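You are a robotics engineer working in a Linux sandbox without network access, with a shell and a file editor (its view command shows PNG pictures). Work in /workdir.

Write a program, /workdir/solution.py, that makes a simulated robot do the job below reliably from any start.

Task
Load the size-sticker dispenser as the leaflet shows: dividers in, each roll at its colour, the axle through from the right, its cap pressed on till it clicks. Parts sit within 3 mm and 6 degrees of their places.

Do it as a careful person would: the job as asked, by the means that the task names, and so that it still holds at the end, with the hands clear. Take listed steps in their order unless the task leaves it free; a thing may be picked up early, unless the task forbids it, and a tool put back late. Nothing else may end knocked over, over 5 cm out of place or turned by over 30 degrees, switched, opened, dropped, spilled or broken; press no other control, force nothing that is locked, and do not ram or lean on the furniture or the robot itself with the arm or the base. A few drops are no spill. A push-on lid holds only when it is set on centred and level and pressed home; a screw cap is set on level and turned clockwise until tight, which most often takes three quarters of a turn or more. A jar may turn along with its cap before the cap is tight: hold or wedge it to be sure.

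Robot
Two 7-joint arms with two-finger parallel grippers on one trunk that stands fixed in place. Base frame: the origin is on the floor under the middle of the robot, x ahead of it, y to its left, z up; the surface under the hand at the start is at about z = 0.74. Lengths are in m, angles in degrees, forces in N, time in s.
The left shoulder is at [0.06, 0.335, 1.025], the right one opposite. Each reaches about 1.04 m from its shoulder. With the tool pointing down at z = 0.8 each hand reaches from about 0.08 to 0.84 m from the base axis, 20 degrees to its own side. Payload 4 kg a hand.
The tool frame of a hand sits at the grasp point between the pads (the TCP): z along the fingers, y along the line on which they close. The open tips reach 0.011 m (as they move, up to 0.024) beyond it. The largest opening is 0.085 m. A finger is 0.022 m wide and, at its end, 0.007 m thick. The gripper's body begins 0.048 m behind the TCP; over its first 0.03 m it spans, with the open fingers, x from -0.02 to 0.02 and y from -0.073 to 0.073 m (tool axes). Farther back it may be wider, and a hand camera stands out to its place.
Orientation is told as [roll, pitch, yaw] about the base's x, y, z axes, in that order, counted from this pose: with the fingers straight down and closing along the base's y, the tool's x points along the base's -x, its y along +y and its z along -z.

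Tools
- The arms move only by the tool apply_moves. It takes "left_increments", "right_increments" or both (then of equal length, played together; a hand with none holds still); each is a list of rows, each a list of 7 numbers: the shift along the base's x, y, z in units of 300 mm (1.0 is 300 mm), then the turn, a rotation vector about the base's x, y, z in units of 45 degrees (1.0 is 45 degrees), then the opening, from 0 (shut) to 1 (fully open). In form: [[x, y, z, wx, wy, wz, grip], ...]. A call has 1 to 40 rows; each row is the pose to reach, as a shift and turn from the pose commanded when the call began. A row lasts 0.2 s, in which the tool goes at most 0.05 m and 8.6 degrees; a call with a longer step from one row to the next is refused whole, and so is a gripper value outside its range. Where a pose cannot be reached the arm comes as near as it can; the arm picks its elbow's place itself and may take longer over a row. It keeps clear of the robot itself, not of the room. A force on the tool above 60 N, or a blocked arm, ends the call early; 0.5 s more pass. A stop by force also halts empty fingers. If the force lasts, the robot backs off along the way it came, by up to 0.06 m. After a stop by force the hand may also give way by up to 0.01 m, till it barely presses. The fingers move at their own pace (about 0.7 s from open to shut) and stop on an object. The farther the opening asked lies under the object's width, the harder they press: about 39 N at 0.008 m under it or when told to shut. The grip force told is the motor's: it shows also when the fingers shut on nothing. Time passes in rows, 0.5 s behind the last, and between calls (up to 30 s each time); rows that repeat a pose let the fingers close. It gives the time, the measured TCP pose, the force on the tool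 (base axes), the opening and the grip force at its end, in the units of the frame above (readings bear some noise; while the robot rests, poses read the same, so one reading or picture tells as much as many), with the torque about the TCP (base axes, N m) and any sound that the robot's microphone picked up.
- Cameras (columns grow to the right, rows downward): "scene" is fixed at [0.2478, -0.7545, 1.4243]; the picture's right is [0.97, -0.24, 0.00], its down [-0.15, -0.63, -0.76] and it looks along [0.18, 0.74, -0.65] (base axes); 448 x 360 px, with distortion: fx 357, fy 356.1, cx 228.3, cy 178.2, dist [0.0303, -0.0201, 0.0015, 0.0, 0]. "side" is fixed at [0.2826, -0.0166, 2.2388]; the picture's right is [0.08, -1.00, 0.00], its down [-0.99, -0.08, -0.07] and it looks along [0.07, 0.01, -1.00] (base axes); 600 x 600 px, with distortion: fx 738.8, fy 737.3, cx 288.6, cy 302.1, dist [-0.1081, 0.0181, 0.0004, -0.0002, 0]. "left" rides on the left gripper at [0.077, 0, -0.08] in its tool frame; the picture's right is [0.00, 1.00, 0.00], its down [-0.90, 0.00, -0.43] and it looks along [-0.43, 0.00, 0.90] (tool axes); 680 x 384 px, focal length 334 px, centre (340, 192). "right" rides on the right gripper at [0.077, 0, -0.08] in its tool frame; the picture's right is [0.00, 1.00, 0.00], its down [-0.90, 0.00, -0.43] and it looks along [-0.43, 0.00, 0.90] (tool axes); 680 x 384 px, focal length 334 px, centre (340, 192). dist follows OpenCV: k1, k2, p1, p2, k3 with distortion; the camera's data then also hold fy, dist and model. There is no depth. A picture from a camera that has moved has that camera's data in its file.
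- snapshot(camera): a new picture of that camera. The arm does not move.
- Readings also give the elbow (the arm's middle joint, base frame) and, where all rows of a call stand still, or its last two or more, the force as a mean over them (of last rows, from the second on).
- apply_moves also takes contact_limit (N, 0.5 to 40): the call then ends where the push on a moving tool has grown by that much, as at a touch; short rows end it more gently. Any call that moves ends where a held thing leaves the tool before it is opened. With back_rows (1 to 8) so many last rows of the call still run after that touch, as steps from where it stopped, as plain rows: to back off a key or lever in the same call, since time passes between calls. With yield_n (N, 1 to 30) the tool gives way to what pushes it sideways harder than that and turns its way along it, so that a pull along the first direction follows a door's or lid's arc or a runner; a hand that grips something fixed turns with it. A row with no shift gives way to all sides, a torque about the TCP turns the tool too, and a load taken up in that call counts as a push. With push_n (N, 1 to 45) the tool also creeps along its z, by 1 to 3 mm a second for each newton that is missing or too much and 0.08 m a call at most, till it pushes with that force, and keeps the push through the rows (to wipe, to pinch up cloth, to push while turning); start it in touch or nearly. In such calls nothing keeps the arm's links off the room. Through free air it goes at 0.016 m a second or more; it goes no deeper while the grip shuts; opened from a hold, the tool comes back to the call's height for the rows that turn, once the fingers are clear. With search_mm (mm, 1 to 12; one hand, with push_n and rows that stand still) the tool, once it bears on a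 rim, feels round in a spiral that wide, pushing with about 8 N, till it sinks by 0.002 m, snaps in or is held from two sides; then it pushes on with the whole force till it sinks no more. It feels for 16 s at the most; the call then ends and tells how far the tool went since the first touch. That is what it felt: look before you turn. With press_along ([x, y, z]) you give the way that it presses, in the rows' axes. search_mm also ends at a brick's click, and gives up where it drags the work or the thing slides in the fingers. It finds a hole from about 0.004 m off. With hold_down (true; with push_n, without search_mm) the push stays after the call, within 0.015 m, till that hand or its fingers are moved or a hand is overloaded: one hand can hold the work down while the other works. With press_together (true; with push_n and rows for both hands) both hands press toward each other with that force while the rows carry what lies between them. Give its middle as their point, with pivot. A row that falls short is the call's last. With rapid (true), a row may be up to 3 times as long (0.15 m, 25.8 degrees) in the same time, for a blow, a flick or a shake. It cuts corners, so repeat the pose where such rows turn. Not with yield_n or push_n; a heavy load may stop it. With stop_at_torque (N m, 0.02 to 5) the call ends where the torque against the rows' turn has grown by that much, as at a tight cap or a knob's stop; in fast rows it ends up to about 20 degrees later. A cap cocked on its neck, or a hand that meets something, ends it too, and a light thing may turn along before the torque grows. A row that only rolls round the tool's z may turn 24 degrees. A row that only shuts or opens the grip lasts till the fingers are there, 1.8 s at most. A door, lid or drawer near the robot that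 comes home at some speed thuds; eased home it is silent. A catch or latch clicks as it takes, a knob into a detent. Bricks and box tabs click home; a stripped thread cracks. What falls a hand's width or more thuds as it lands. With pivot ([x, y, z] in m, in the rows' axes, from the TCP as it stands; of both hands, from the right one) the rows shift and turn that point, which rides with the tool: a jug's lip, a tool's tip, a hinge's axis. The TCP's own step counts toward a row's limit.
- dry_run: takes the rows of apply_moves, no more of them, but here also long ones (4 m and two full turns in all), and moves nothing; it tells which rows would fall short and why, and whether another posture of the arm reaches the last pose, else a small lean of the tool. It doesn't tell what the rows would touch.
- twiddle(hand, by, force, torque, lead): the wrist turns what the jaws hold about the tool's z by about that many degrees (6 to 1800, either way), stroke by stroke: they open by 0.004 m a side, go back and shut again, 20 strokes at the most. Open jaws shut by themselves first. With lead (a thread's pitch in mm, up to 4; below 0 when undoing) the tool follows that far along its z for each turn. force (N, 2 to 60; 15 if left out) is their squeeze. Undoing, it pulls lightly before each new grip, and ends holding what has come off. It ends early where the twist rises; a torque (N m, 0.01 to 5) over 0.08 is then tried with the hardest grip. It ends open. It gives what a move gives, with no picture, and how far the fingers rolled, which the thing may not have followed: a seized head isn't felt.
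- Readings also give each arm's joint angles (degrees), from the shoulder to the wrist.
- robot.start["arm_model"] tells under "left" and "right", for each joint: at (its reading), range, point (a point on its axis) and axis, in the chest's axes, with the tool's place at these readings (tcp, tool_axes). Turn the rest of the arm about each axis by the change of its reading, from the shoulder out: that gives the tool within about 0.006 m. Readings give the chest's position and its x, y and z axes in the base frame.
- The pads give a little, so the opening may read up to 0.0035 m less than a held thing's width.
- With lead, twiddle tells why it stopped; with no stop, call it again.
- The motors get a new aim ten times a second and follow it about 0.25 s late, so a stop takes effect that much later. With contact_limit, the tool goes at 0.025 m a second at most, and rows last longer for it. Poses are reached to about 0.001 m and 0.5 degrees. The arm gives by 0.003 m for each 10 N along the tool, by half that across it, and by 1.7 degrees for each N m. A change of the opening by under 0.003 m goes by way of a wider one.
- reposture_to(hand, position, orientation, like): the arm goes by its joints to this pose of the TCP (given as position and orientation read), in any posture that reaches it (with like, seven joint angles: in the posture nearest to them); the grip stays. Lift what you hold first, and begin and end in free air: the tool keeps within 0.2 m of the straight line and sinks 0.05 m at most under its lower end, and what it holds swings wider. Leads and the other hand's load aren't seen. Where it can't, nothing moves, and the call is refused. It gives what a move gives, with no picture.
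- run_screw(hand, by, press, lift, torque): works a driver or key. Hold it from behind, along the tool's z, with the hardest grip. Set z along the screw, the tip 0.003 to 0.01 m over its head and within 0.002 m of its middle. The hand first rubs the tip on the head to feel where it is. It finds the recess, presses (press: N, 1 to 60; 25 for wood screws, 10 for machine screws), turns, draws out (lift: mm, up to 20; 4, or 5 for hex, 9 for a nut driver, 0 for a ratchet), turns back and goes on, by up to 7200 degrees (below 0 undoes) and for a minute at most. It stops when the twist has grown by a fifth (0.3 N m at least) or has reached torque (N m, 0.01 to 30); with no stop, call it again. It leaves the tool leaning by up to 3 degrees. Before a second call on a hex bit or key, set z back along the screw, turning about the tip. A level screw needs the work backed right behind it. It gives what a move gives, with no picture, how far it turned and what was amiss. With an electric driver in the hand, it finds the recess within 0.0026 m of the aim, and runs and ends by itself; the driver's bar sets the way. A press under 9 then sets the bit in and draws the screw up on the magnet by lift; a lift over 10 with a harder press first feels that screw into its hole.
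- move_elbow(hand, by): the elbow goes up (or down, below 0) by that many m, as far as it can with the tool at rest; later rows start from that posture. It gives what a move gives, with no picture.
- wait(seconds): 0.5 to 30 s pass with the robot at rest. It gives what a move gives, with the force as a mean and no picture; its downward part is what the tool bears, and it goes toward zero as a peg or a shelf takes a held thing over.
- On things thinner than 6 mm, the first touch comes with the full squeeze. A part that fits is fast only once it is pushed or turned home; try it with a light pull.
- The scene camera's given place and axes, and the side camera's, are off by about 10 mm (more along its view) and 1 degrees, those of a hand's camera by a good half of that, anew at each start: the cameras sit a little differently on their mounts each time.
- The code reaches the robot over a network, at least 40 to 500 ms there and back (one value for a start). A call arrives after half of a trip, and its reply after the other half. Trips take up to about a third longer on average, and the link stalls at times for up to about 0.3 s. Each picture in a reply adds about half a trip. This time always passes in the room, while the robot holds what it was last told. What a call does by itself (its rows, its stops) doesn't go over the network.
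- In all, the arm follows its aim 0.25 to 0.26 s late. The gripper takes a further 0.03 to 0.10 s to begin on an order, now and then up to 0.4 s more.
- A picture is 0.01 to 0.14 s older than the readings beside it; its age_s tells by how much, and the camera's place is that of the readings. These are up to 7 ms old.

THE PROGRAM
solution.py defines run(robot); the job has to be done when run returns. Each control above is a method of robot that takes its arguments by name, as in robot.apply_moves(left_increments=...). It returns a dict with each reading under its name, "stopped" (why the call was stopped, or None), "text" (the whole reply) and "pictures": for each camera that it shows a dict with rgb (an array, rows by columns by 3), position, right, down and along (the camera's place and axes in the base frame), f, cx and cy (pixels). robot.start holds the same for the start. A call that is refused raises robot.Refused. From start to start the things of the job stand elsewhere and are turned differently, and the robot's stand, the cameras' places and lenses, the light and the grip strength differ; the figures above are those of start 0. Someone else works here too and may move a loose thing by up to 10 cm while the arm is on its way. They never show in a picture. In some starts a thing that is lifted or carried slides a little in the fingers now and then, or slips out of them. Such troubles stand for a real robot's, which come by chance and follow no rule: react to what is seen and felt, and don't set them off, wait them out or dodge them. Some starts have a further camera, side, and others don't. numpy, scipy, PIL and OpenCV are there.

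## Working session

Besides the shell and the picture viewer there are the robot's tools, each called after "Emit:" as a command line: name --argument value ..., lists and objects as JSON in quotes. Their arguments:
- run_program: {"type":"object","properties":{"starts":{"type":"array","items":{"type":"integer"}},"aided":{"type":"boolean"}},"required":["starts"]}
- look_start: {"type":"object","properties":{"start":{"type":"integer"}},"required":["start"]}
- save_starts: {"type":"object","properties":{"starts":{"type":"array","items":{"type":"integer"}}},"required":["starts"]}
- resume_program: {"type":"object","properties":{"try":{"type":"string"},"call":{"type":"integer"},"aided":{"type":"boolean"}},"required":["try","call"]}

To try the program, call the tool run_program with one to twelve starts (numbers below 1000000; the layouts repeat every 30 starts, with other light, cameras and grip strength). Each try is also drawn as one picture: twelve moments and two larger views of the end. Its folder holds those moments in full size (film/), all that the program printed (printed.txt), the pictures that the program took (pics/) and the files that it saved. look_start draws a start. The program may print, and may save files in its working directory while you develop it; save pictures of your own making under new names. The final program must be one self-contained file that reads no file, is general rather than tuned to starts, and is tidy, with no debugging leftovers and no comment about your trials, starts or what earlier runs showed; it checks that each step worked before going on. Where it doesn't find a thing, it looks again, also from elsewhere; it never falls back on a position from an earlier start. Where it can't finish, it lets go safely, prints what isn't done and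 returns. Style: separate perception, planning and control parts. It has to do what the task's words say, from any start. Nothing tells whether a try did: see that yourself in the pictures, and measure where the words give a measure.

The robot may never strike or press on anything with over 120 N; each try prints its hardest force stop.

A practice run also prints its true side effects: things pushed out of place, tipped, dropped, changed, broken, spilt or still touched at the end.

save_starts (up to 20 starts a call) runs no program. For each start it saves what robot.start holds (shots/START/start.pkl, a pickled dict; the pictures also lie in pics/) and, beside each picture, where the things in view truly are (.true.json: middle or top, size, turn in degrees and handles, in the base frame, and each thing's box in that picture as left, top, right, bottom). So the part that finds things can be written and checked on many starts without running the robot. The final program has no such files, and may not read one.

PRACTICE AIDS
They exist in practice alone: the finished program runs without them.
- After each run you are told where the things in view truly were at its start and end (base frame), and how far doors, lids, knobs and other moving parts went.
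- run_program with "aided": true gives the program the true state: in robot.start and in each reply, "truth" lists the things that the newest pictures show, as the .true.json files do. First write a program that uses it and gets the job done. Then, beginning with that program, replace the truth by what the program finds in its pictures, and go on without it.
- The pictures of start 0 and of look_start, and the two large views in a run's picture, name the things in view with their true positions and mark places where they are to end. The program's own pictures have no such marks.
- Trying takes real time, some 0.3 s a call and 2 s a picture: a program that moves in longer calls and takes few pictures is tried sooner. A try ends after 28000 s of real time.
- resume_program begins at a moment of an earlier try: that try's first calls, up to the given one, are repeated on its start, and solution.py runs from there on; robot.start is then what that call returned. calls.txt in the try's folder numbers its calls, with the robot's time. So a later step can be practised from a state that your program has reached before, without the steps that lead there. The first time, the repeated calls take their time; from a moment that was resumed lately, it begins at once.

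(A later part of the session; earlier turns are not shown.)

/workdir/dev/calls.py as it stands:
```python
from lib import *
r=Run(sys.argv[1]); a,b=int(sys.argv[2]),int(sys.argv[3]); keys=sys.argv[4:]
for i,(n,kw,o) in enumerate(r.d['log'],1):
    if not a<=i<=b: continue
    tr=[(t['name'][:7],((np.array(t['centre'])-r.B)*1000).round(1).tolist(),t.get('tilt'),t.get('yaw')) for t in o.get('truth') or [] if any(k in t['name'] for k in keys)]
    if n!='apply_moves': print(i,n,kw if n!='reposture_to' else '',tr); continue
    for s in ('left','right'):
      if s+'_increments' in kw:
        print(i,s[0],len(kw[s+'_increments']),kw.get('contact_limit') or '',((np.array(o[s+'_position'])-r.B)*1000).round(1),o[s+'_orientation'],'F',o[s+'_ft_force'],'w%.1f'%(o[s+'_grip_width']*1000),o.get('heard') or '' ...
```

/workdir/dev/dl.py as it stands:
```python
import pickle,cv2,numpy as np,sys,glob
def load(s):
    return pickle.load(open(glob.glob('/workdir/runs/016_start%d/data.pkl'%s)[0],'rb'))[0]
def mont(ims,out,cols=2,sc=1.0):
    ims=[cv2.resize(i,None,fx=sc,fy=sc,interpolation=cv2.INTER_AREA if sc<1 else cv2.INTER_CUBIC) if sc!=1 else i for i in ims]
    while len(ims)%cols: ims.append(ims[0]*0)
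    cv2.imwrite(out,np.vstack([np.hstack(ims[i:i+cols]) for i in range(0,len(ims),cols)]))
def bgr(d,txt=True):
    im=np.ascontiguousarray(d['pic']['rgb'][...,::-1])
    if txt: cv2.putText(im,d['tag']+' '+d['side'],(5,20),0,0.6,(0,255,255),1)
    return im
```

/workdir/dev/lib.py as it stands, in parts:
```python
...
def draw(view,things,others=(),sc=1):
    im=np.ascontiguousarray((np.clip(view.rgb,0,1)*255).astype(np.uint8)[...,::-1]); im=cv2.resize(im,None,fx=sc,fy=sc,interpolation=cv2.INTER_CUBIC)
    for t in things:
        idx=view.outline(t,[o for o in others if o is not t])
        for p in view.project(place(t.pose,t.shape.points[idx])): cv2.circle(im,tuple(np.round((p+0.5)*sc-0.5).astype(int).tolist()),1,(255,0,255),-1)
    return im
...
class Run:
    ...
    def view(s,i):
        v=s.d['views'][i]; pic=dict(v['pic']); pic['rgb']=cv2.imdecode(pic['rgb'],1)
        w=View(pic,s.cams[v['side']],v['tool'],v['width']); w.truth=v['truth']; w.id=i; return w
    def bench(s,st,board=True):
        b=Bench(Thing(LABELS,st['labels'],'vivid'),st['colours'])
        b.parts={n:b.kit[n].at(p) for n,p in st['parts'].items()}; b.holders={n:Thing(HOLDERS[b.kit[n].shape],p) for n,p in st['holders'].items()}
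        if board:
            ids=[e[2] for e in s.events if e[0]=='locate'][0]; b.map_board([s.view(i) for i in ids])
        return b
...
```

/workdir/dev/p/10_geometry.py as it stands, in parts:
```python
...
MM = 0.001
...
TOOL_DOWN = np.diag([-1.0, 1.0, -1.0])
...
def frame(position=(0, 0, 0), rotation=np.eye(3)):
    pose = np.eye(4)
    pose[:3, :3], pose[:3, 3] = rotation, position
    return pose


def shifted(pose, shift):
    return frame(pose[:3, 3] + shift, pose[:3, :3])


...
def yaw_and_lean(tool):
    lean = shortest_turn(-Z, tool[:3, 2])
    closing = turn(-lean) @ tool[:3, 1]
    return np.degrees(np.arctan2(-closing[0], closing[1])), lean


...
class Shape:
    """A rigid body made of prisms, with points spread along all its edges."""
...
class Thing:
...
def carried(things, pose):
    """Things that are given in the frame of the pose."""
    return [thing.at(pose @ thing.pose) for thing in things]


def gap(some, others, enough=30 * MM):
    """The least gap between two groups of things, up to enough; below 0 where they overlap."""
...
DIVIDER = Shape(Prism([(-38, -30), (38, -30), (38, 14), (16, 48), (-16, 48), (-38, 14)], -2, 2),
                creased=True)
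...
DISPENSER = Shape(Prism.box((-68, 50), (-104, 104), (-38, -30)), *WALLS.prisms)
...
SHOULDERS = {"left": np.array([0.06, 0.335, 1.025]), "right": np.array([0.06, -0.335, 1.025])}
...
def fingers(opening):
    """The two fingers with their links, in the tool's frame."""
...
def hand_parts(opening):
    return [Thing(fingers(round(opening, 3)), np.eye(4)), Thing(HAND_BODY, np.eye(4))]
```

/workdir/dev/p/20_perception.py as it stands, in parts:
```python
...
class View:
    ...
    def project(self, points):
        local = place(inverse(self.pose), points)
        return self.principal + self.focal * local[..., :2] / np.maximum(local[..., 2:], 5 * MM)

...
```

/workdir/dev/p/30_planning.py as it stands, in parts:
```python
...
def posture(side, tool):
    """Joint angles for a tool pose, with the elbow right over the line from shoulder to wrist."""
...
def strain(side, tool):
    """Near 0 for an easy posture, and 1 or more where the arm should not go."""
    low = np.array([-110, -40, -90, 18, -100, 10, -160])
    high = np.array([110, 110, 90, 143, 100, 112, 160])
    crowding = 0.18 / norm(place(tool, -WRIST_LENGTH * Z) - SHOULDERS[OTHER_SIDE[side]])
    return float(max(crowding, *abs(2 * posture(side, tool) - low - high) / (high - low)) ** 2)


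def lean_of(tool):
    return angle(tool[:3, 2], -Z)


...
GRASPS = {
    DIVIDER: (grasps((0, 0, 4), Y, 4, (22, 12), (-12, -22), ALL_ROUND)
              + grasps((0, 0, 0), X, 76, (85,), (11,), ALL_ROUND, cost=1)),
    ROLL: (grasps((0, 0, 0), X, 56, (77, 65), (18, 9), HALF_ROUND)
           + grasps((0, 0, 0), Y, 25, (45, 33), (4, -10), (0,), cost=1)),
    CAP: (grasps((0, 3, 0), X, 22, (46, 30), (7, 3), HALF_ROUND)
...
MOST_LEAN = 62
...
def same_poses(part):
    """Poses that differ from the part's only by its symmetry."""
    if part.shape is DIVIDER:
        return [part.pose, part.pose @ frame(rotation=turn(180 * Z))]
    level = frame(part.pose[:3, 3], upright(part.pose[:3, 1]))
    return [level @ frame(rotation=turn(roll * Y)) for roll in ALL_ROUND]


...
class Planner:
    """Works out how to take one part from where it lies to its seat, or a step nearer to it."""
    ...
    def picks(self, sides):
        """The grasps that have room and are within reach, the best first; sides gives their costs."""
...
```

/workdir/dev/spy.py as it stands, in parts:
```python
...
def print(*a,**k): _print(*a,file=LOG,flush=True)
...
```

```bash
cd /workdir/dev; for s in 120 121 122 129; do python3 sm.py "027_start$s" | head -32 | cut -c1-170; done
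```

```text
===== 027_start120 [511 1183s] end
  ( divider 2: [77 174s] PLAN right w4 o22 yaw -180 lean 1 cost 0.30 -> [ 50. -32. 38.] yaw 180 lean 0 drop 0.0 0.
  TEST drop divider 2 at [-14. 126.3 81.4]
  Setback: the part left the fingers.
  ( divider 2: [133 297s] PLAN right w4 o22 yaw -180 lean 1 cost 0.31 -> [50. 0. 38.] yaw 180 lean 0 drop 0.0 0.2s
  Setback: the right arm did not get there: out of reach.
  ( red roll: [226 483s] PLAN left w56 o77 yaw 90 lean 0 cost 0.23 -> [50.1 80. 38. ] yaw 90 lean 0 drop 0.0090000
  TEST drop red roll at [ 95.7 252.6 65.8]
  Setback: the part left the fingers.
  ( yellow roll: [285 620s] PLAN right w56 o77 yaw -90 lean 0 cost 0.30 -> [50. 48. 38.] yaw -90 lean 0 drop 0.009
  TEST drop yellow roll at [ 96.7 -310.4 99. ]
  Setback: the part left the fingers.
  [311 666s] locate yellow roll v94-100 0.40 LOST 6.8s
  [317 696s] locate yellow roll v101-103 0.40 LOST 2.7s
  Setback: the yellow roll was not found.
  [331 717s] locate yellow roll v104-110 0.40 LOST 6.1s
  [337 746s] locate yellow roll v111-113 0.40 LOST 3.2s
  Setback: the yellow roll was not found.
  [353 776s] locate yellow roll v114-120 0.40 LOST 5.0s
  [359 797s] locate yellow roll v121-123 0.40 LOST 2.9s
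  Setback: the yellow roll was not found.
  [375 826s] locate yellow roll v124-130 0.40 LOST 7.2s
  [381 856s] locate yellow roll v131-133 0.40 LOST 3.2s
  Setback: the yellow roll was not found.
  [395 877s] locate yellow roll v134-140 0.40 LOST 5.4s
  [401 903s] locate yellow roll v141-143 0.40 LOST 2.2s
  Setback: the yellow roll was not found.
  [417 932s] locate yellow roll v144-150 0.40 LOST 5.2s
  [423 956s] locate yellow roll v151-153 0.40 LOST 3.1s
  Setback: the yellow roll was not found.
  [439 986s] locate yellow roll v154-160 0.40 LOST 7.0s
  [445 1016s] locate yellow roll v161-163 0.40 LOST 3.1s
===== 027_start121 [490 1034s] end
  ( divider 3: [54 131s] PLAN right w4 o22 yaw -180 lean 1 cost 0.19 -> [ 50. -64. 38.] yaw -180 lean 0 drop 0.0 0
  TEST drop divider 3 at [ 33.7 -24. 87.6]
  Setback: the part left the fingers.
  [84 190s] locate divider 3 v30-32 0.84 at [ 45.4 -24.6 59.2] tilt 29.4 yaw 0.3 | err [ 0.5 -0.3 0. ] true tilt 29.0 
  divider 3: [84 190s] PLAN right w4 o22 yaw -180 lean 14 cost 0.57 -> [50. 64. 38.] yaw -180 lean 15 drop 0.0 0.2s
  ( divider 1: [108 233s] PLAN right w4 o22 yaw 180 lean 0 cost 0.16 -> [ 50. -64. 38.] yaw -180 lean 0 drop 0.0 0
  TEST drop divider 1 at [ 9.6 46.3 136.2]
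  Setback: the part left the fingers.
  [132 269s] locate cap v40-46 0.48 at [-99.4 60.1 10.3] tilt 88.9 yaw -179.8 | err [-0.3 0.3 0.1] true tilt 90.0 
  [138 301s] locate divider 1 v47-49 0.83 at [-68.1 45.8 37.2] tilt 89.7 yaw -179.8 | err [-0. -0. 0.] true tilt 90.0 
  divider 1: [138 301s] PLAN left w4 o22 yaw -180 lean 30 cost 1.74 -> [-86.1 -32.2 30. ] yaw -120 lean 60 drop None 0.4s
  ( divider 4: [179 387s] PLAN right w4 o22 yaw 180 lean 1 cost 0.19 -> [ 50. -64. 38.] yaw -180 lean 0 drop 0.0 0
  TEST drop divider 4 at [ -0.4 93.6 125.5]
   [187] ! thud ['heard: thud']
  Setback: the part left the fingers.
  [203 423s] locate divider 4 v60-66 0.40 LOST 8.2s
  ( divider 2: [209 449s] PLAN right w4 o22 yaw -180 lean 1 cost 0.20 -> [ 50. -64. 38.] yaw -180 lean 0 drop 0.0 
  TEST drop divider 2 at [ 45.6 -49.5 87.5]
  Setback: the part left the fingers.
  [233 488s] locate divider 4 v70-76 0.40 LOST 6.0s
  [248 537s] touch right short [ 0.5 -0.3 17.9] [-0.6 1.5 -0.6]
  [290 609s] locate divider 4 v91-93 0.40 LOST 2.6s
  ( divider 5: [266 565s] PLAN right w4 o22 yaw -180 lean 0 cost 0.20 -> [ 50. -64. 38.] yaw -180 lean 0 drop 0.0 
  Setback: the divider 4 was not found.
  [304 630s] locate divider 4 v94-100 0.40 LOST 9.4s
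  [310 653s] locate divider 4 v101-103 0.40 LOST 2.6s
  Setback: the divider 4 was not found.
  [324 675s] locate divider 4 v104-110 0.40 LOST 7.4s
  [330 697s] locate divider 4 v111-113 0.41 at [-143.9 298.8 23.8] tilt 89.8 yaw -89.9 | err [-194.9 235. -22.4] true tilt 0.0 
  [336 709s] locate divider 4 v114-116 0.40 LOST 3.9s
  Setback: the divider 4 was not found.
===== 027_start122 [353 750s] end
  ( divider 1: [55 135s] PLAN right w4 o22 yaw -180 lean 0 cost 0.16 -> [ 50. -64. 38.] yaw -180 lean 0 drop 0.0 0
  TEST drop divider 1 at [ -5. 68.4 100.5]
  Setback: the part left the fingers.
  [87 203s] locate divider 1 v31-33 0.92 at [-74.7 109.9 2. ] tilt 89.9 yaw -137.4 | err [-0.7 0.2 0.7] true tilt 90.0 
  divider 1: [87 203s] PLAN none 0.1s
  Setback: the fingers have no way to the divider 1.
  [107 239s] locate divider 1 v41-43 0.90 at [-74.6 109.9 1.7] tilt 90.0 yaw -4.5 | err [-0.6 0.2 0.5] true tilt 90.0 
  divider 1: [107 239s] PLAN none 0.1s
  Setback: the fingers have no way to the divider 1.
  [129 283s] locate divider 1 v51-53 0.90 at [-74.6 109.8 2. ] tilt 89.8 yaw -49.7 | err [-0.6 0. 0.7] true tilt 90.0 
  divider 1: [129 283s] PLAN none 0.1s
  Setback: the fingers have no way to the divider 1.
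  [151 330s] locate divider 1 v61-63 0.91 at [-74.6 109.9 1.9] tilt 90.1 yaw 132.0 | err [-0.6 0.2 0.7] true tilt 90.0 
  divider 1: [151 330s] PLAN none 0.1s
  Setback: the fingers have no way to the divider 1.
  [171 367s] locate divider 1 v71-73 0.91 at [-74.7 109.8 1.9] tilt 89.9 yaw -62.0 | err [-0.7 0.1 0.6] true tilt 90.0 
  divider 1: [171 367s] PLAN none 0.1s
  Setback: the fingers have no way to the divider 1.
  [195 422s] locate divider 1 v81-83 0.90 at [-74.7 109.9 2.1] tilt 90.3 yaw 72.6 | err [-0.7 0.2 0.8] true tilt 90.0 
  divider 1: [195 422s] PLAN none 0.1s
  Setback: the fingers have no way to the divider 1.
  [219 473s] locate divider 1 v91-93 0.90 at [-74.7 109.8 1.7] tilt 90.0 yaw 18.7 | err [-0.7 0.1 0.5] true tilt 90.0 
  divider 1: [219 473s] PLAN none 0.1s
  Setback: the fingers have no way to the divider 1.
  [239 510s] locate divider 1 v101-103 0.90 at [-74.6 109.8 1.8] tilt 90.1 yaw 28.3 | err [-0.7 0.1 0.5] true tilt 90.0 
  divider 1: [239 510s] PLAN none 0.1s
  Setback: the fingers have no way to the divider 1.
  [261 555s] locate divider 1 v111-113 0.91 at [-74.6 109.9 2. ] tilt 89.9 yaw -115.9 | err [-0.6 0.2 0.7] true tilt 90.0 
  divider 1: [261 555s] PLAN none 0.1s
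  Setback: the fingers have no way to the divider 1.
  [283 601s] locate divider 1 v121-123 0.91 at [-74.7 110. 1.9] tilt 89.9 yaw -91.9 | err [-0.7 0.3 0.6] true tilt 90.0 
===== 027_start129 [355 686s] end
  ( divider 2: [77 175s] PLAN right w4 o22 yaw -180 lean 1 cost 0.33 -> [ 50. -32. 38.] yaw -180 lean 0 drop 0.0 0
  TEST drop divider 2 at [-45.4 203.3 63.6]
  Setback: the part left the fingers.
  [107 235s] locate divider 3 v37-39 0.86 at [-45.2 160.6 23.7] tilt 90.0 yaw 81.1 | err [-0.1 -0.2 0.4] true tilt 90.0 
  divider 3: [107 235s] PLAN none 0.1s
  Setback: the fingers have no way to the divider 3.
  [127 272s] locate divider 3 v47-49 0.90 at [-45.1 160.5 23.5] tilt 89.7 yaw 52.2 | err [-0. -0.3 0.1] true tilt 90.0 
  divider 3: [127 272s] PLAN none 0.1s
  Setback: the fingers have no way to the divider 3.
  [149 313s] locate divider 3 v57-59 0.86 at [-45.3 160.6 23.4] tilt 90.1 yaw 98.7 | err [-0.2 -0.2 0.1] true tilt 90.0 
  divider 3: [149 313s] PLAN none 0.1s
  Setback: the fingers have no way to the divider 3.
  [169 349s] locate divider 3 v67-69 0.89 at [-45.2 160.5 23.3] tilt 89.8 yaw 60.8 | err [-0.2 -0.3 -0.1] true tilt 90.0 
  divider 3: [169 349s] PLAN none 0.1s
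  Setback: the fingers have no way to the divider 3.
  [189 385s] locate divider 3 v77-79 0.89 at [-45.2 160.6 23.4] tilt 90.0 yaw 169.0 | err [-0.1 -0.2 0.1] true tilt 90.0 
  divider 3: [189 385s] PLAN none 0.1s
  Setback: the fingers have no way to the divider 3.
  [209 421s] locate divider 3 v87-89 0.86 at [-45.1 160.5 23.1] tilt 89.9 yaw 16.4 | err [-0. -0.3 -0.3] true tilt 90.0 
  divider 3: [209 421s] PLAN none 0.1s
  Setback: the fingers have no way to the divider 3.
  [229 457s] locate divider 3 v97-99 0.88 at [-45.2 160.6 22.8] tilt 90.0 yaw 103.3 | err [-0.1 -0.2 -0.6] true tilt 90.0 
  divider 3: [229 457s] PLAN none 0.1s
  Setback: the fingers have no way to the divider 3.
  [251 499s] locate divider 3 v107-109 0.89 at [-45.1 160.5 23.7] tilt 89.8 yaw 59.7 | err [ 0. -0.3 0.3] true tilt 90.0 
  divider 3: [251 499s] PLAN none 0.1s
  Setback: the fingers have no way to the divider 3.
  [271 534s] locate divider 3 v117-119 0.87 at [-45.2 160.5 23.4] tilt 89.8 yaw 50.9 | err [-0.1 -0.2 -0. ] true tilt 90.0 
  divider 3: [271 534s] PLAN none 0.1s
  Setback: the fingers have no way to the divider 3.
  [291 569s] locate divider 3 v127-129 0.88 at [-45.3 160.6 23.9] tilt 90.0 yaw 66.8 | err [-0.2 -0.2 0.5] true tilt 90.0 
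```

View /workdir/runs/027_start121/film.png

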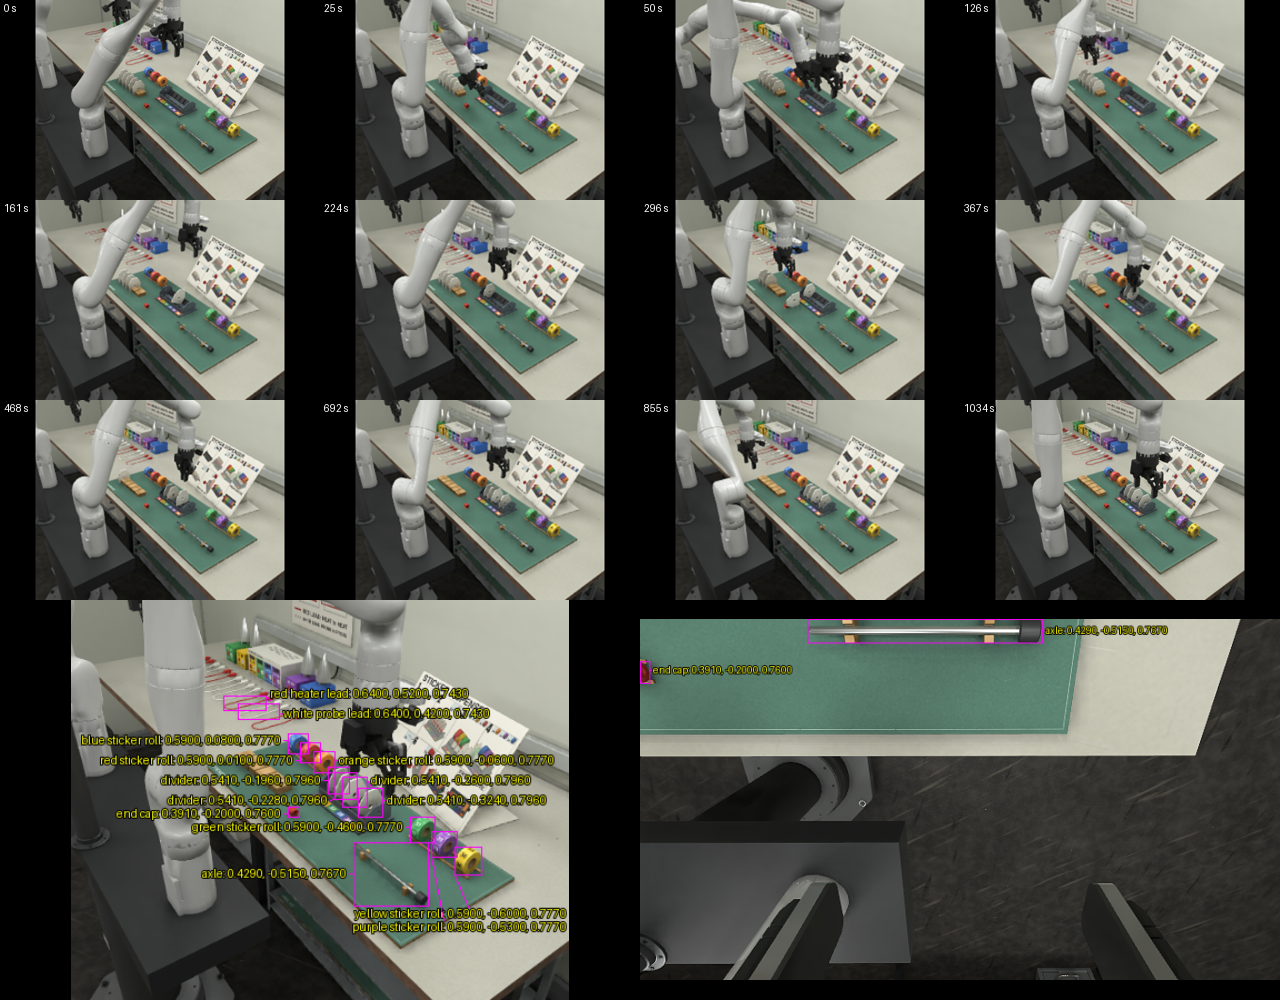

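```bash
cd /workdir; grep -l "left the tool" runs/*/log.txt runs/*/printed.txt 2>/dev/null; grep -h -B3 -A1 "left the tool" runs/02[1-6]*/log.txt | cut -c1-220; ls runs | tr '\n' ' '
```

```text
runs/026_start31/log.txt
runs/014_start31/printed.txt
runs/014_start36/printed.txt
runs/014_start42/printed.txt
[252 534s]   locate blue roll v77-79 0.89 at [100.1 340.2  28. ] tilt 90.0 yaw 0.1 | err [0.1 0.4 1. ] true tilt 90.0 yaw 0.0  0.1s
[252 534s] PLAN right w56 o77 yaw -90 lean 0 cost 0.61 -> [ 50. -16.  38.] yaw -90 lean 0 drop 0.009000000000000001 0.4s
[257 552s]     grip 55.6 miss [-0.05 -0.58  0.23] F [-0.1 -0.1  0.5]
      [259] ! None stopped in row 19 (right hand): the held thing left the tool; the commanded pose is now the measured one []
Setback: the part left the fingers.
003_start5 004_start5 005_start5 006_start5 007_start5 008_start7 009_start5 010_start5 011_start5 012_start5 013_start5 014_start10 014_start31 014_start36 014_start42 014_start44 014_start60 015_start5 016_start104 016_start115 016_start202 016_start309 016_start61 016_start66 016_start72 016_start90 017_start66 018_start12 018_start6 019_start6 020_start1 020_start5 020_start60 021_start1 021_start36 021_start5 021_start60 022_start5 022_start60 023_start36 024_start104 024_start115 024_start61 024_start66 024_start72 024_start90 025_start36 026_start10 026_start31 026_start42 026_start44 026_start61 026_start66 026_start72 026_start90 027_start120 027_start121 027_start122 027_start129 
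```

```bash
cd /workdir/dev; cat > t.py <<'E'
from lib import *
ims=[]
for run,i in (('027_start122',32),('027_start129',38)):
    r=Run(run); e=[e for e in r.events if e[0]=='plan'][-1]; b=r.bench(e[3]); pl=Planner(b,e[1])
    ps=list(pl.picks({'left':0,'right':0})); print(run,e[1],len(ps),b.parts[e[1]].pose[:3,:3].round(2))
    for p in ps: print('  ',p.side,p.width,yaw_and_lean(p.tool),p.cost)
    part=b.parts[e[1]]
    for pose,g in itertools.product(same_poses(part)[:1],GRASPS[DIVIDER]):
        tool=pose@g.tool
        if lean_of(tool)<MOST_LEAN and g.width>0.05:
            tips=Thing(fingers(round(g.width,3)),tool).bottom; tool=shifted(tool,max(0,b.floor+0.7*MM-tips)*Z)
            print('   ',round(lean_of(tool)),round(yaw_and_lean(tool)[0]),[round(strain(s,tool),2) for s in SHOULDERS],[(k,round(gap(carried(hand_parts(w),tool),[o])/MM,1)) for w in (g.width,0.085) for k,o in enumerate(pl.obstacles+[part]*(w>0.08)) if gap(carried(hand_parts(w),tool),[o])<MM])
    ims.append(draw(r.view(i),[part]))
cv2.imwrite('/workdir/tmp/a.png',np.hstack(ims))
E
python3 t.py
```

```text
027_start122 divider 1 0 [[ 0.14  0.   -0.99]
 [-0.99 -0.   -0.14]
 [-0.    1.    0.  ]]
    60 8 [1.39, 1.56] [(1, np.float64(0.7)), (3, np.float64(-10.1)), (10, np.float64(-3.9)), (3, np.float64(-10.1)), (10, np.float64(-8.2))]
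    60 -172 [1.39, 1.56] [(0, np.float64(-16.6)), (1, np.float64(-25.6)), (3, np.float64(-10.1)), (10, np.float64(-3.9)), (22, np.float64(-0.1)), (0, np.float64(-16.6)), (1, np.float64(-25.6)), (3, np.float64(-10.1)), (10, np.float64(-8.2)), (22, np.float64(-0.1))]
    45 8 [0.83, 1.04] [(1, np.float64(0.7)), (3, np.float64(0.8)), (10, np.float64(-2.6)), (3, np.float64(0.8)), (10, np.float64(-7.0))]
    45 -172 [0.54, 0.59] [(1, np.float64(0.7)), (10, np.float64(-2.6)), (10, np.float64(-7.0))]
    30 8 [0.82, 1.03] [(1, np.float64(0.7)), (10, np.float64(-2.0)), (10, np.float64(-6.5))]
    30 -172 [0.14, 0.12] [(1, np.float64(0.7)), (10, np.float64(-2.0)), (10, np.float64(-6.5))]
    15 8 [0.76, 1.0] [(1, np.float64(0.7)), (10, np.float64(-1.7)), (10, np.float64(-6.2))]
    15 -172 [0.13, 0.1] [(1, np.float64(0.7)), (10, np.float64(-1.7)), (10, np.float64(-6.2))]
    0 8 [0.61, 0.89] [(1, np.float64(0.7)), (10, np.float64(-1.5)), (10, np.float64(-6.0))]
    0 -172 [0.18, 0.27] [(1, np.float64(0.7)), (10, np.float64(-1.5)), (10, np.float64(-6.0))]
    15 8 [0.36, 0.82] [(1, np.float64(0.7)), (10, np.float64(-1.6)), (10, np.float64(-5.9))]
    15 -172 [0.32, 0.82] [(1, np.float64(0.7)), (10, np.float64(-1.6)), (10, np.float64(-5.9))]
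    30 8 [0.36, 1.4] [(1, np.float64(0.7)), (10, np.float64(-1.6)), (10, np.float64(-5.6))]
    30 -172 [0.59, 1.4] [(1, np.float64(0.7)), (10, np.float64(-1.6)), (10, np.float64(-5.6))]
    45 8 [0.64, 1.73] [(1, np.float64(0.7)), (10, np.float64(-1.4)), (10, np.float64(-5.1))]
    45 -172 [0.89, 1.73] [(1, np.float64(0.7)), (10, np.float64(-1.4)), (10, np.float64(-5.1))]
    60 8 [0.77, 1.62] [(0, np.float64(-15.7)), (1, np.float64(0.7)), (10, np.float64(-1.1)), (28, np.float64(-0.8)), (0, np.float64(-15.7)), (10, np.float64(-4.9)), (28, np.float64(-0.1))]
    60 -172 [1.07, 1.62] [(1, np.float64(0.7)), (10, np.float64(-1.1)), (28, np.float64(-0.8)), (10, np.float64(-4.9)), (28, np.float64(-0.1))]
027_start129 divider 3 0 [[ 1. -0.  0.]
 [ 0.  0. -1.]
 [ 0.  1.  0.]]
    60 90 [1.17, 1.04] [(10, np.float64(-1.0)), (11, np.float64(-1.1)), (13, np.float64(-1.1)), (24, np.float64(-10.3)), (25, np.float64(-22.2)), (11, np.float64(-1.1)), (13, np.float64(-1.1)), (24, np.float64(-10.3)), (25, np.float64(-22.2))]
    60 -90 [1.17, 1.04] [(0, np.float64(-9.0)), (1, np.float64(-18.0)), (10, np.float64(-1.0)), (11, np.float64(-3.7)), (12, np.float64(-26.4)), (13, np.float64(-26.4)), (24, np.float64(-13.6)), (25, np.float64(-21.3)), (0, np.float64(-9.0)), (1, np.float64(-18.0)), (11, np.float64(-3.7)), (12, np.float64(-26.4)), (13, np.float64(-26.4)), (24, np.float64(-13.6)), (25, np.float64(-21.3))]
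    45 90 [1.25, 0.99] [(10, np.float64(-0.9)), (25, np.float64(-17.1)), (25, np.float64(-17.1))]
    45 -90 [1.25, 0.4] [(10, np.float64(-0.9)), (12, np.float64(-4.8)), (13, np.float64(-4.8)), (24, np.float64(-6.3)), (25, np.float64(-7.2)), (12, np.float64(-4.8)), (13, np.float64(-4.8)), (24, np.float64(-6.3)), (25, np.float64(-7.2))]
    30 90 [1.0, 0.98] [(10, np.float64(-0.9))]
    30 -90 [1.0, 0.3] [(10, np.float64(-0.9)), (25, np.float64(-14.7)), (25, np.float64(-14.7))]
    15 90 [0.73, 0.92] [(10, np.float64(-0.9))]
    15 -90 [0.73, 0.26] [(10, np.float64(-0.9))]
    0 90 [0.33, 0.77] [(10, np.float64(-0.9))]
    0 -90 [0.75, 0.28] [(10, np.float64(-0.9))]
    15 90 [0.25, 0.7] [(10, np.float64(-1.0))]
    15 -90 [0.91, 0.7] [(10, np.float64(-1.0))]
    30 90 [0.29, 0.97] [(10, np.float64(-1.0))]
    30 -90 [0.98, 0.97] [(10, np.float64(-1.0))]
    45 90 [0.33, 1.29] [(10, np.float64(-0.9))]
    45 -90 [1.0, 1.29] [(10, np.float64(-0.9))]
    60 90 [0.87, 1.23] [(0, np.float64(-8.2)), (1, np.float64(-17.2)), (3, np.float64(-8.5)), (10, np.float64(-0.9)), (0, np.float64(-8.2)), (1, np.float64(-17.2)), (3, np.float64(-9.1))]
    60 -90 [0.99, 1.23] [(3, np.float64(-8.5)), (10, np.float64(-0.9)), (3, np.float64(-9.1))]
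```

View /workdir/tmp/a.png

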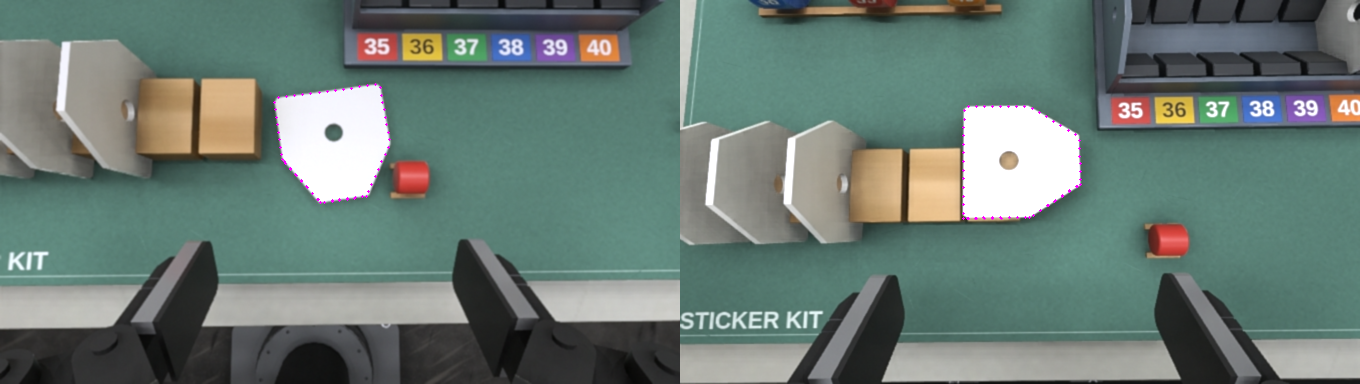

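```bash
cd /workdir; for s in 31 36 42; do echo == $s; grep -B4 -A3 "left the tool" runs/014_start$s/printed.txt | cut -c1-260; done; cd dev; python3 calls.py 026_start31 256 262 blue | cut -c1-250; python3 sm.py 026_start31; python3 sm.py 027_start120 | head -5; python3 calls.py 027_start120 133 150 divider | cut -c1-150
```

```text
== 31
  height [ 0.1 -0.1  0.3]
div4 right
LOST
red right
   STOP stopped in row 1 (right hand): the held thing left the tool; the commanded pose is now the measured one
   STOP 
  height [-0.5 -0.4 45.6]
   STOP 
== 36
   STOP 
  height [0. 0. 5.]
NOT SEATED
purple right
   STOP stopped in row 7 (right hand): the held thing left the tool; the commanded pose is now the measured one
LOST
orange right
   STOP 
== 42
div4 right
   STOP 
  height [ 0.  -0.2  0. ]
red right
   STOP stopped in row 3 (right hand): the held thing left the tool; the commanded pose is now the measured one
LOST
yellow right
   STOP 
--
blue right
   STOP 
  height [0.2 0.2 1.5]
purple right
   STOP stopped in row 7 (right hand): the held thing left the tool; the commanded pose is now the measured one
LOST
orange right
   STOP 
256 r 16 4 [100.  339.5  29.3] [0.0, 0.2, -89.9] F [-0.1, 0.0, 0.6] w77.3   [('blue st', [100.0, 339.8, 26.9], 90, 0.0)]
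257 r 1  [100.  339.6  29.7] [0.0, 0.2, -89.9] F [-0.1, -0.1, 0.5] w55.6   [('blue st', [100.0, 339.8, 26.9], 90, 0.0)]
258 r 5 10 [100.1 339.9  51.1] [0.0, 0.3, -89.9] F [-0.2, 0.3, -0.8] w55.6   [('blue st', [100.0, 340.8, 48.9], 90, 3.0)]
259 r 25  [ 66.9  95.4 133.6] [0.3, 0.0, -90.2] F [1.0, -2.4, 0.1] w0.0  row 19 (right hand): the held thing left [('blue st', [73.0, 144.8, 26.9], 90, 180.0)]
260 r 1  [ 66.9  97.2 133.6] [0.3, 0.1, -90.0] F [-0.7, -0.5, -0.6] w66.0   [('blue st', [73.0, 144.8, 26.9], 90, 180.0)]
261 r 5  [ 66.   97.3 193.4] [0.3, 0.2, -90.0] F [0.2, 0.9, -0.4] w66.0   [('blue st', [73.0, 144.8, 26.9], 90, 180.0)]
262 r 19  [ 10.6 360.5 278.4] [0.1, 20.0, 179.9] F [0.2, -0.9, 0.2] w66.0   [('blue st', [73.0, 144.8, 26.9], 90, 180.0)]
===== 026_start31 [422 909s] end
   [259] ! None stopped in row 19 (right hand): the held thing left the tool; the commanded pose is now the measured one []
  ( blue roll: [252 534s] PLAN right w56 o77 yaw -90 lean 0 cost 0.61 -> [ 50. -16. 38.] yaw -90 lean 0 drop 0.009
  Setback: the part left the fingers.
  [366 770s] held v112 [ 0.06 -0.91 0.46] turn [ 0.5 -0. 0.15] sup 0.64 at [ 51.6 -231.1 38.5] tilt 89.7 yaw -0.1 | err [ 0.6 -0.9 0.6] true tilt 90.0 y
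  [380 814s] track True v114 [49.4 0.4 38. ] 0.13
  [400 861s] held v121 [-0. 0. 0.01] turn [0. 0. 0.] sup 0.58 at [ 49.6 143.3 38. ] tilt 90.4 yaw 0.3 | err [-0.4 -0.5 1.1] true tilt 91.0 yaw 13.0
   [405] ! snap ['heard: snap']
===== 027_start120 [511 1183s] end
  ( divider 2: [77 174s] PLAN right w4 o22 yaw -180 lean 1 cost 0.30 -> [ 50. -32. 38.] yaw 180 lean 0 drop 0.0 0.
  TEST drop divider 2 at [-14. 126.3 81.4]
  Setback: the part left the fingers.
  ( divider 2: [133 297s] PLAN right w4 o22 yaw -180 lean 1 cost 0.31 -> [50. 0. 38.] yaw 180 lean 0 drop 0.0 0.2s
133 snapshot {'camera': 'right'} [('divider', [-60.1, 360.0, 38.3], 0, -90.0), ('divider', [-60.1, 320.0, 38.3], 0, -90.0), ('divider', [-60.1, 280.0,
134 r 7  [-62.6 279.2 130.3] [-0.2, 0.7, -179.9] F [0.9, -0.8, 0.1] w85.5   [('divider', [-60.1, 360.0, 38.3], 0, -90.0), ('divider', [-60.1, 320.0, 3
135 r 1  [-62.5 279.1 130.5] [-0.2, 0.7, -179.9] F [0.9, 0.7, 0.6] w21.5   [('divider', [-60.1, 360.0, 38.3], 0, -90.0), ('divider', [-60.1, 320.0, 38
136 r 16 4 [-60.1 280.6  70.6] [-0.2, 0.7, -179.9] F [-0.7, -0.6, 1.2] w21.8   [('divider', [-60.1, 360.0, 38.3], 0, -90.0), ('divider', [-60.1, 320.0
137 r 1  [-60.  280.5  70.5] [-0.2, 0.7, -179.9] F [-0.1, 0.3, 1.4] w4.2   [('divider', [-60.1, 360.0, 38.3], 0, -90.0), ('divider', [-60.1, 320.0, 38
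138 r 5 10 [-60.3 280.1  93. ] [-0.2, 0.7, -179.9] F [0.1, 0.5, -0.7] w4.2   [('divider', [-60.1, 360.0, 38.3], 0, -90.0), ('divider', [-60.1, 320.0, 
139 r 22  [ 50.8   0.2 127.9] [0.1, 0.0, 179.8] F [-0.1, 0.4, -0.8] w4.2   [('divider', [-60.1, 360.0, 38.3], 0, -90.0), ('divider', [-60.1, 320.0, 38
140 snapshot {'camera': 'right'} [('divider', [-60.1, 360.0, 38.3], 0, -90.0), ('divider', [-60.1, 320.0, 38.3], 0, -90.0), ('divider', [49.9, -0.0, 9
141 r 10  [ 50.9  -0.3 113.9] [0.1, 0.0, 179.8] F [0.6, 0.6, -0.2] w4.2   [('divider', [-60.1, 360.0, 38.3], 0, -90.0), ('divider', [-60.1, 320.0, 38.
142 r 27 3 [50.9  0.4 79.1] [-0.1, 0.0, -179.9] F [-0.5, -0.2, 0.2] w4.2  row 27 (right hand): TOUCH; the commande [('divider', [-60.1, 360.0, 38.3], 
143 r 1  [51.2  1.4 78.8] [-0.1, 0.0, -179.9] F [-0.4, 0.7, 0.2] w14.3   [('divider', [-60.1, 360.0, 38.3], 0, -90.0), ('divider', [-60.1, 320.0, 38.3
144 r 6  [ 51.    1.1 139.9] [-0.1, 0.1, -179.9] F [0.0, -0.6, -0.3] w14.3   [('divider', [-60.1, 360.0, 38.3], 0, -90.0), ('divider', [-60.1, 320.0, 
145 r 7  [ 49.9  70.6 178.3] [-0.1, 0.0, -179.9] F [0.4, 0.3, 0.1] w14.3   [('divider', [-60.1, 360.0, 38.3], 0, -90.0), ('divider', [-60.1, 320.0, 38
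146 r 1  [ 49.8  70.5 178.2] [-0.1, 0.0, -179.9] F [-0.1, -0.6, 0.2] w85.2   [('divider', [-60.1, 360.0, 38.3], 0, -90.0), ('divider', [-60.1, 320.0, 
147 snapshot {'camera': 'right'} [('divider', [-60.1, 360.0, 38.3], 0, -90.0), ('divider', [-60.1, 320.0, 38.3], 0, -90.0), ('divider', [50.9, -0.0, 4
148 r 8  [-24.4   0.4 166.9] [0.0, 31.9, 179.9] F [0.1, -0.7, -0.8] w85.2   [('divider', [-60.1, 360.0, 38.3], 0, -90.0), ('divider', [-60.1, 320.0, 3
149 snapshot {'camera': 'right'} [('divider', [-60.1, 360.0, 38.3], 0, -90.0), ('divider', [-60.1, 320.0, 38.3], 0, -90.0), ('divider', [50.9, -0.0, 4
150 r 8  [ 50.2 -70.1 178.4] [-0.3, 0.0, -179.8] F [-0.1, -0.5, -0.1] w85.2   [('divider', [-60.1, 360.0, 38.3], 0, -90.0), ('divider', [-60.1, 320.0,
```

```bash
cd /workdir; grep -n -B6 -A2 "out of reach" runs/027_start120/log.txt | cut -c1-260; cd dev; cat > t.py <<'E'
from lib import *
r=Run('027_start120')
for i,(n,kw,o) in enumerate(r.d['log'],1):
    if 'out of reach' in o['text']:
        for j in range(i-4,i+1):
            o=r.d['log'][j-1][2]; print(j,r.d['log'][j-1][0],o.get('right_position'),o.get('right_orientation'),o.get('right_joint angles'),o.get('right_elbow'))
        print(o['text'])
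        t=frame(o['right_position'],Rotation.from_euler('xyz',o['right_orientation'],degrees=True).as_matrix()@TOOL_DOWN); print(posture('right',t),strain('right',t))
E
python3 t.py; ls ../runs/014_start42 ../runs/027_start120
```

```text
42-[127 288s]   locate divider 3 v41-43 0.63 at [ 50.5 -32.2  47.2] tilt 0.3 yaw 179.9 | err [-0.4 -0.2  0.9] true tilt 0.0 yaw -90.0 SEATED 0.1s
43-[133 297s]   locate divider 2 v44-46 0.64 at [-60.3 280.1  39.1] tilt 0.7 yaw 0.2 | err [-0.3  0.1  0.8] true tilt 0.0 yaw -90.0  0.1s
44-[133 297s] PLAN right w4 o22 yaw -180 lean 1 cost 0.31 -> [50.  0. 38.] yaw 180 lean 0 drop 0.0 0.2s
45-[137 306s]     grip 4.2 miss [0.76 0.44 0.36] F [-0.1  0.3  1.4]
46-[142 322s]     touch right short [0.3 0.4 2.6] [-0.5 -0.2  0.2]
47-[151 334s]   locate divider 2 v48-50 0.65 at [50.5  0.1 47.5] tilt 0.3 yaw 0.3 | err [-0.4  0.2  1.2] true tilt 0.0 yaw -90.0 SEATED 0.1s
48:Setback: the right arm did not get there: out of reach.
49-[168 358s]   locate red roll v52-58 0.69 at [100.7 269.5  29.6] tilt 90.6 yaw -0.3 | err [ 0.8 -0.5  2.3] true tilt 90.0 yaw 0.0  0.2s
50-[168 358s]   locate yellow roll v52-58 0.61 at [ 100.4 -339.7   29. ] tilt 89.2 yaw 0.2 | err [0.5 0.3 1.6] true tilt 90.0 yaw 0.0  2.3s
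150 apply_moves [0.4403, -0.1301, 0.9281] [-0.3, 0.0, -179.8] [27.3, 23.4, -0.2, 100.1, -0.3, 56.4, -27.1] [0.2138, -0.2582, 1.4129]
151 snapshot None None None None
152 apply_moves [0.3244, 0.3186, 0.9271] [-4.4, 1.8, 179.7] [67.6, 59.0, -0.6, 32.1, 0.6, 84.2, -68.2] [0.2052, -0.0015, 1.2417]
153 snapshot None None None None
154 apply_moves [0.2467, 0.2637, 0.9352] [-0.3, 30.0, -180.0] [85.3, 45.7, -3.1, 66.0, 34.5, 70.2, -99.8] [0.0895, -0.0311, 1.3177]
time_s: 340.8
left_position: [0.3325, 0.4704, 1.0517]
left_orientation: [0.1, 0.1, -179.7]
left_ft_force: [0.2, -0.5, 0.6]
left_torque: [-0.01, 0.0, -0.01]
left_grip_width: 0.085
left_gripper_force: 0.0
left_joint angles: [0.4, -0.3, 28.2, 105.8, 0.0, 74.4, 27.4]
left_elbow: [0.0622, 0.3347, 1.4465]
right_position: [0.2467, 0.2637, 0.9352]
right_orientation: [-0.3, 30.0, -180.0]
right_ft_force: [0.0, -0.1, 0.6]
right_torque: [0.0, -0.01, -0.02]
right_grip_width: 0.0852
right_gripper_force: 0.1
right_joint angles: [85.3, 45.7, -3.1, 66.0, 34.5, 70.2, -99.8]
right_elbow: [0.0895, -0.0311, 1.3177]
right hand out of reach, approached as far as the arm can: row 6 (row 6: the arm would meet the other arm; short by 0.007 m and 2.0 degrees)
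right joints allow a turn about the tool's z of: [40.0, -100.0]
chest position: [-0.0, -0.0001, 1.0248]
chest axes: [[1.0, 0.0, 0.0], [0.0, 1.0, 0.0], [0.0, 0.0, 1.0]]
[ 86.94  46.33   0.    64.61  32.04  70.16 -98.28] 0.8502888462157311
../runs/014_start42:
calls.txt
film
film.png
log.pkl
lostpurple.pkl
lostred.pkl
ns0.pkl
pics
printed.txt
solution.py

../runs/027_start120:
calls.txt
data.pkl
film
film.png
log.txt
pics
printed.txt
solution.py
```

View /workdir/runs/014_start42/film.png

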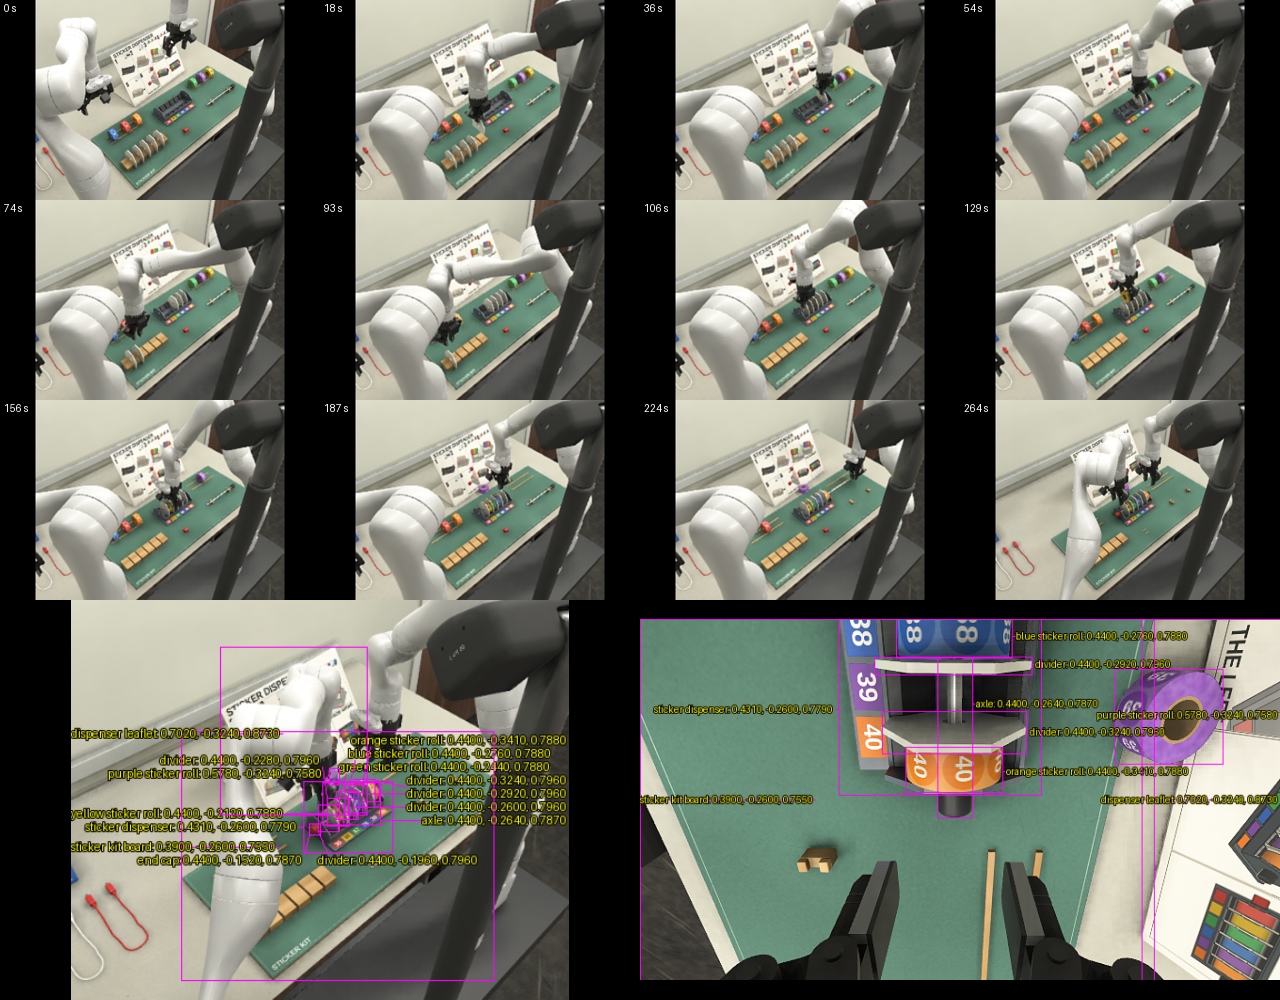

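View /workdir/runs/027_start120/film.png

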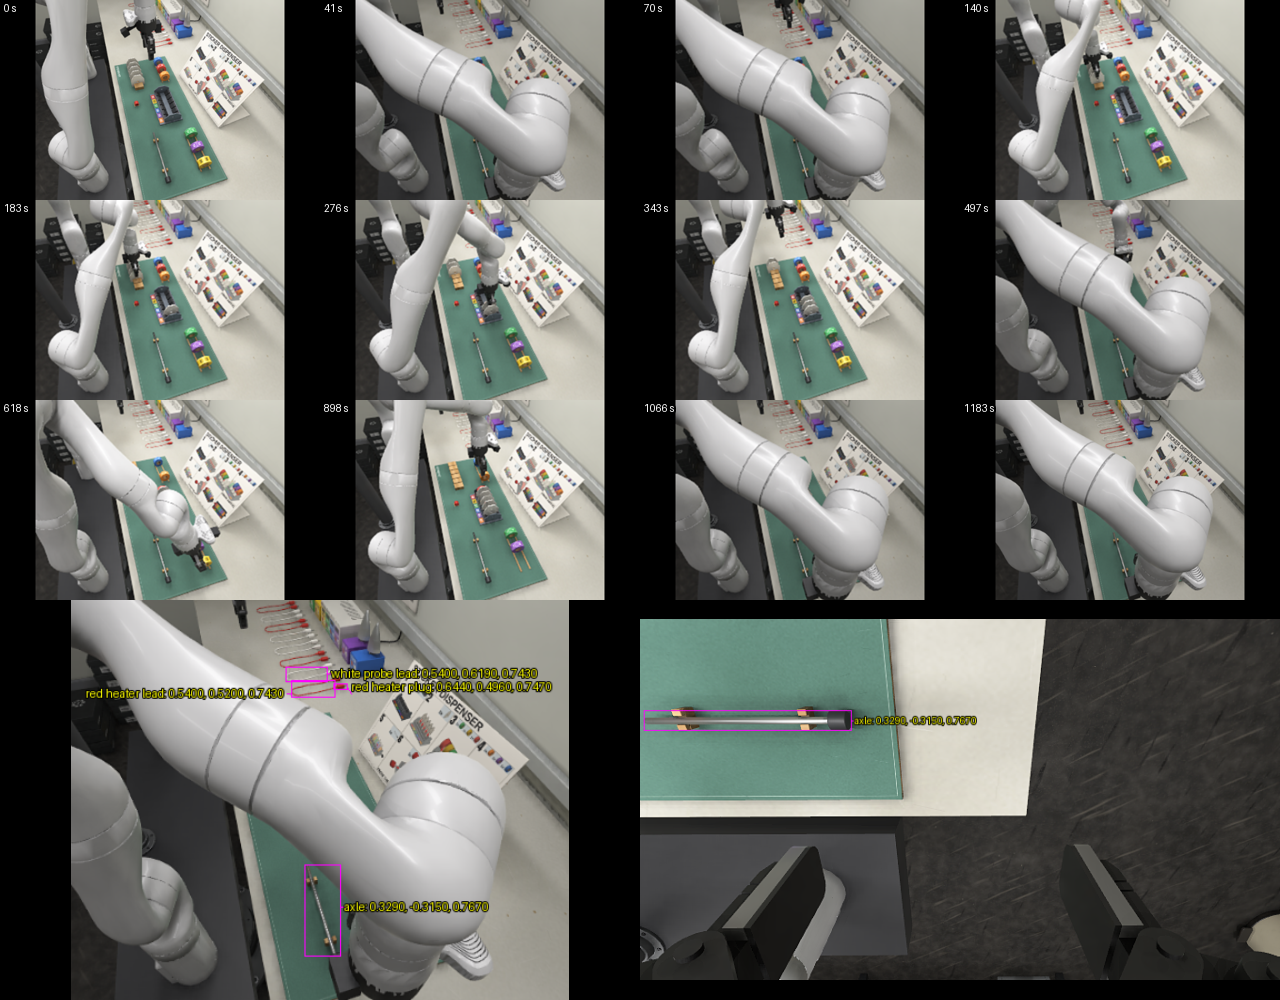

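```bash
cd /workdir; ls tmp | head -60; ls runs/003_start5/pics runs/004_start5/pics | head -40; cd dev; cat > t.py <<'E'
from lib import *
r=Run('026_start90'); e=[e for e in r.events if e[0]=='locate'][0]; b=r.bench(e[3],board=False)
ims=[]
for i in (5,6,11,12):
    v=r.view(i); im=draw(v,[Thing(Shape(*DISPENSER.prisms,creased=True,spacing=0.003),b.labels.pose)],sc=2); c=(v.project(b.labels.pose[:3,3])*2).astype(int)
    im=cv2.copyMakeBorder(im,400,400,400,400,0); ims.append(im[c[1]+400-260:c[1]+400+260,c[0]+400-330:c[0]+400+330])
cv2.imwrite('/workdir/tmp/a.png',np.vstack([np.hstack(ims[:2]),np.hstack(ims[2:])]))
E
python3 t.py
```

```text
a.png
b.png
bare115.png
bare202.png
bare72.png
bare90.png
c.png
cal016.pkl
cal5l.npy
cal5r.npy
d309.png
d72.png
m0.png
m1.png
m2.png
o1
o1.txt
o2
o2.txt
runs/003_start5/pics:
000_left.json
000_left.png
000_right.json
000_right.png
000_scene.json
000_scene.png
000_side.json
000_side.png
003_right.json
003_right.png
006_right.json
006_right.png
008_right.json
008_right.png
011_right.json
011_right.png
013_right.json
013_right.png
016_right.json
016_right.png
018_right.json
018_right.png
021_right.json
021_right.png
023_right.json
023_right.png
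026_right.json
026_right.png
028_right.json
028_right.png
031_right.json
031_right.png
033_right.json
033_right.png
035_right.json
035_right.png
038_right.json
038_right.png
040_right.json
```

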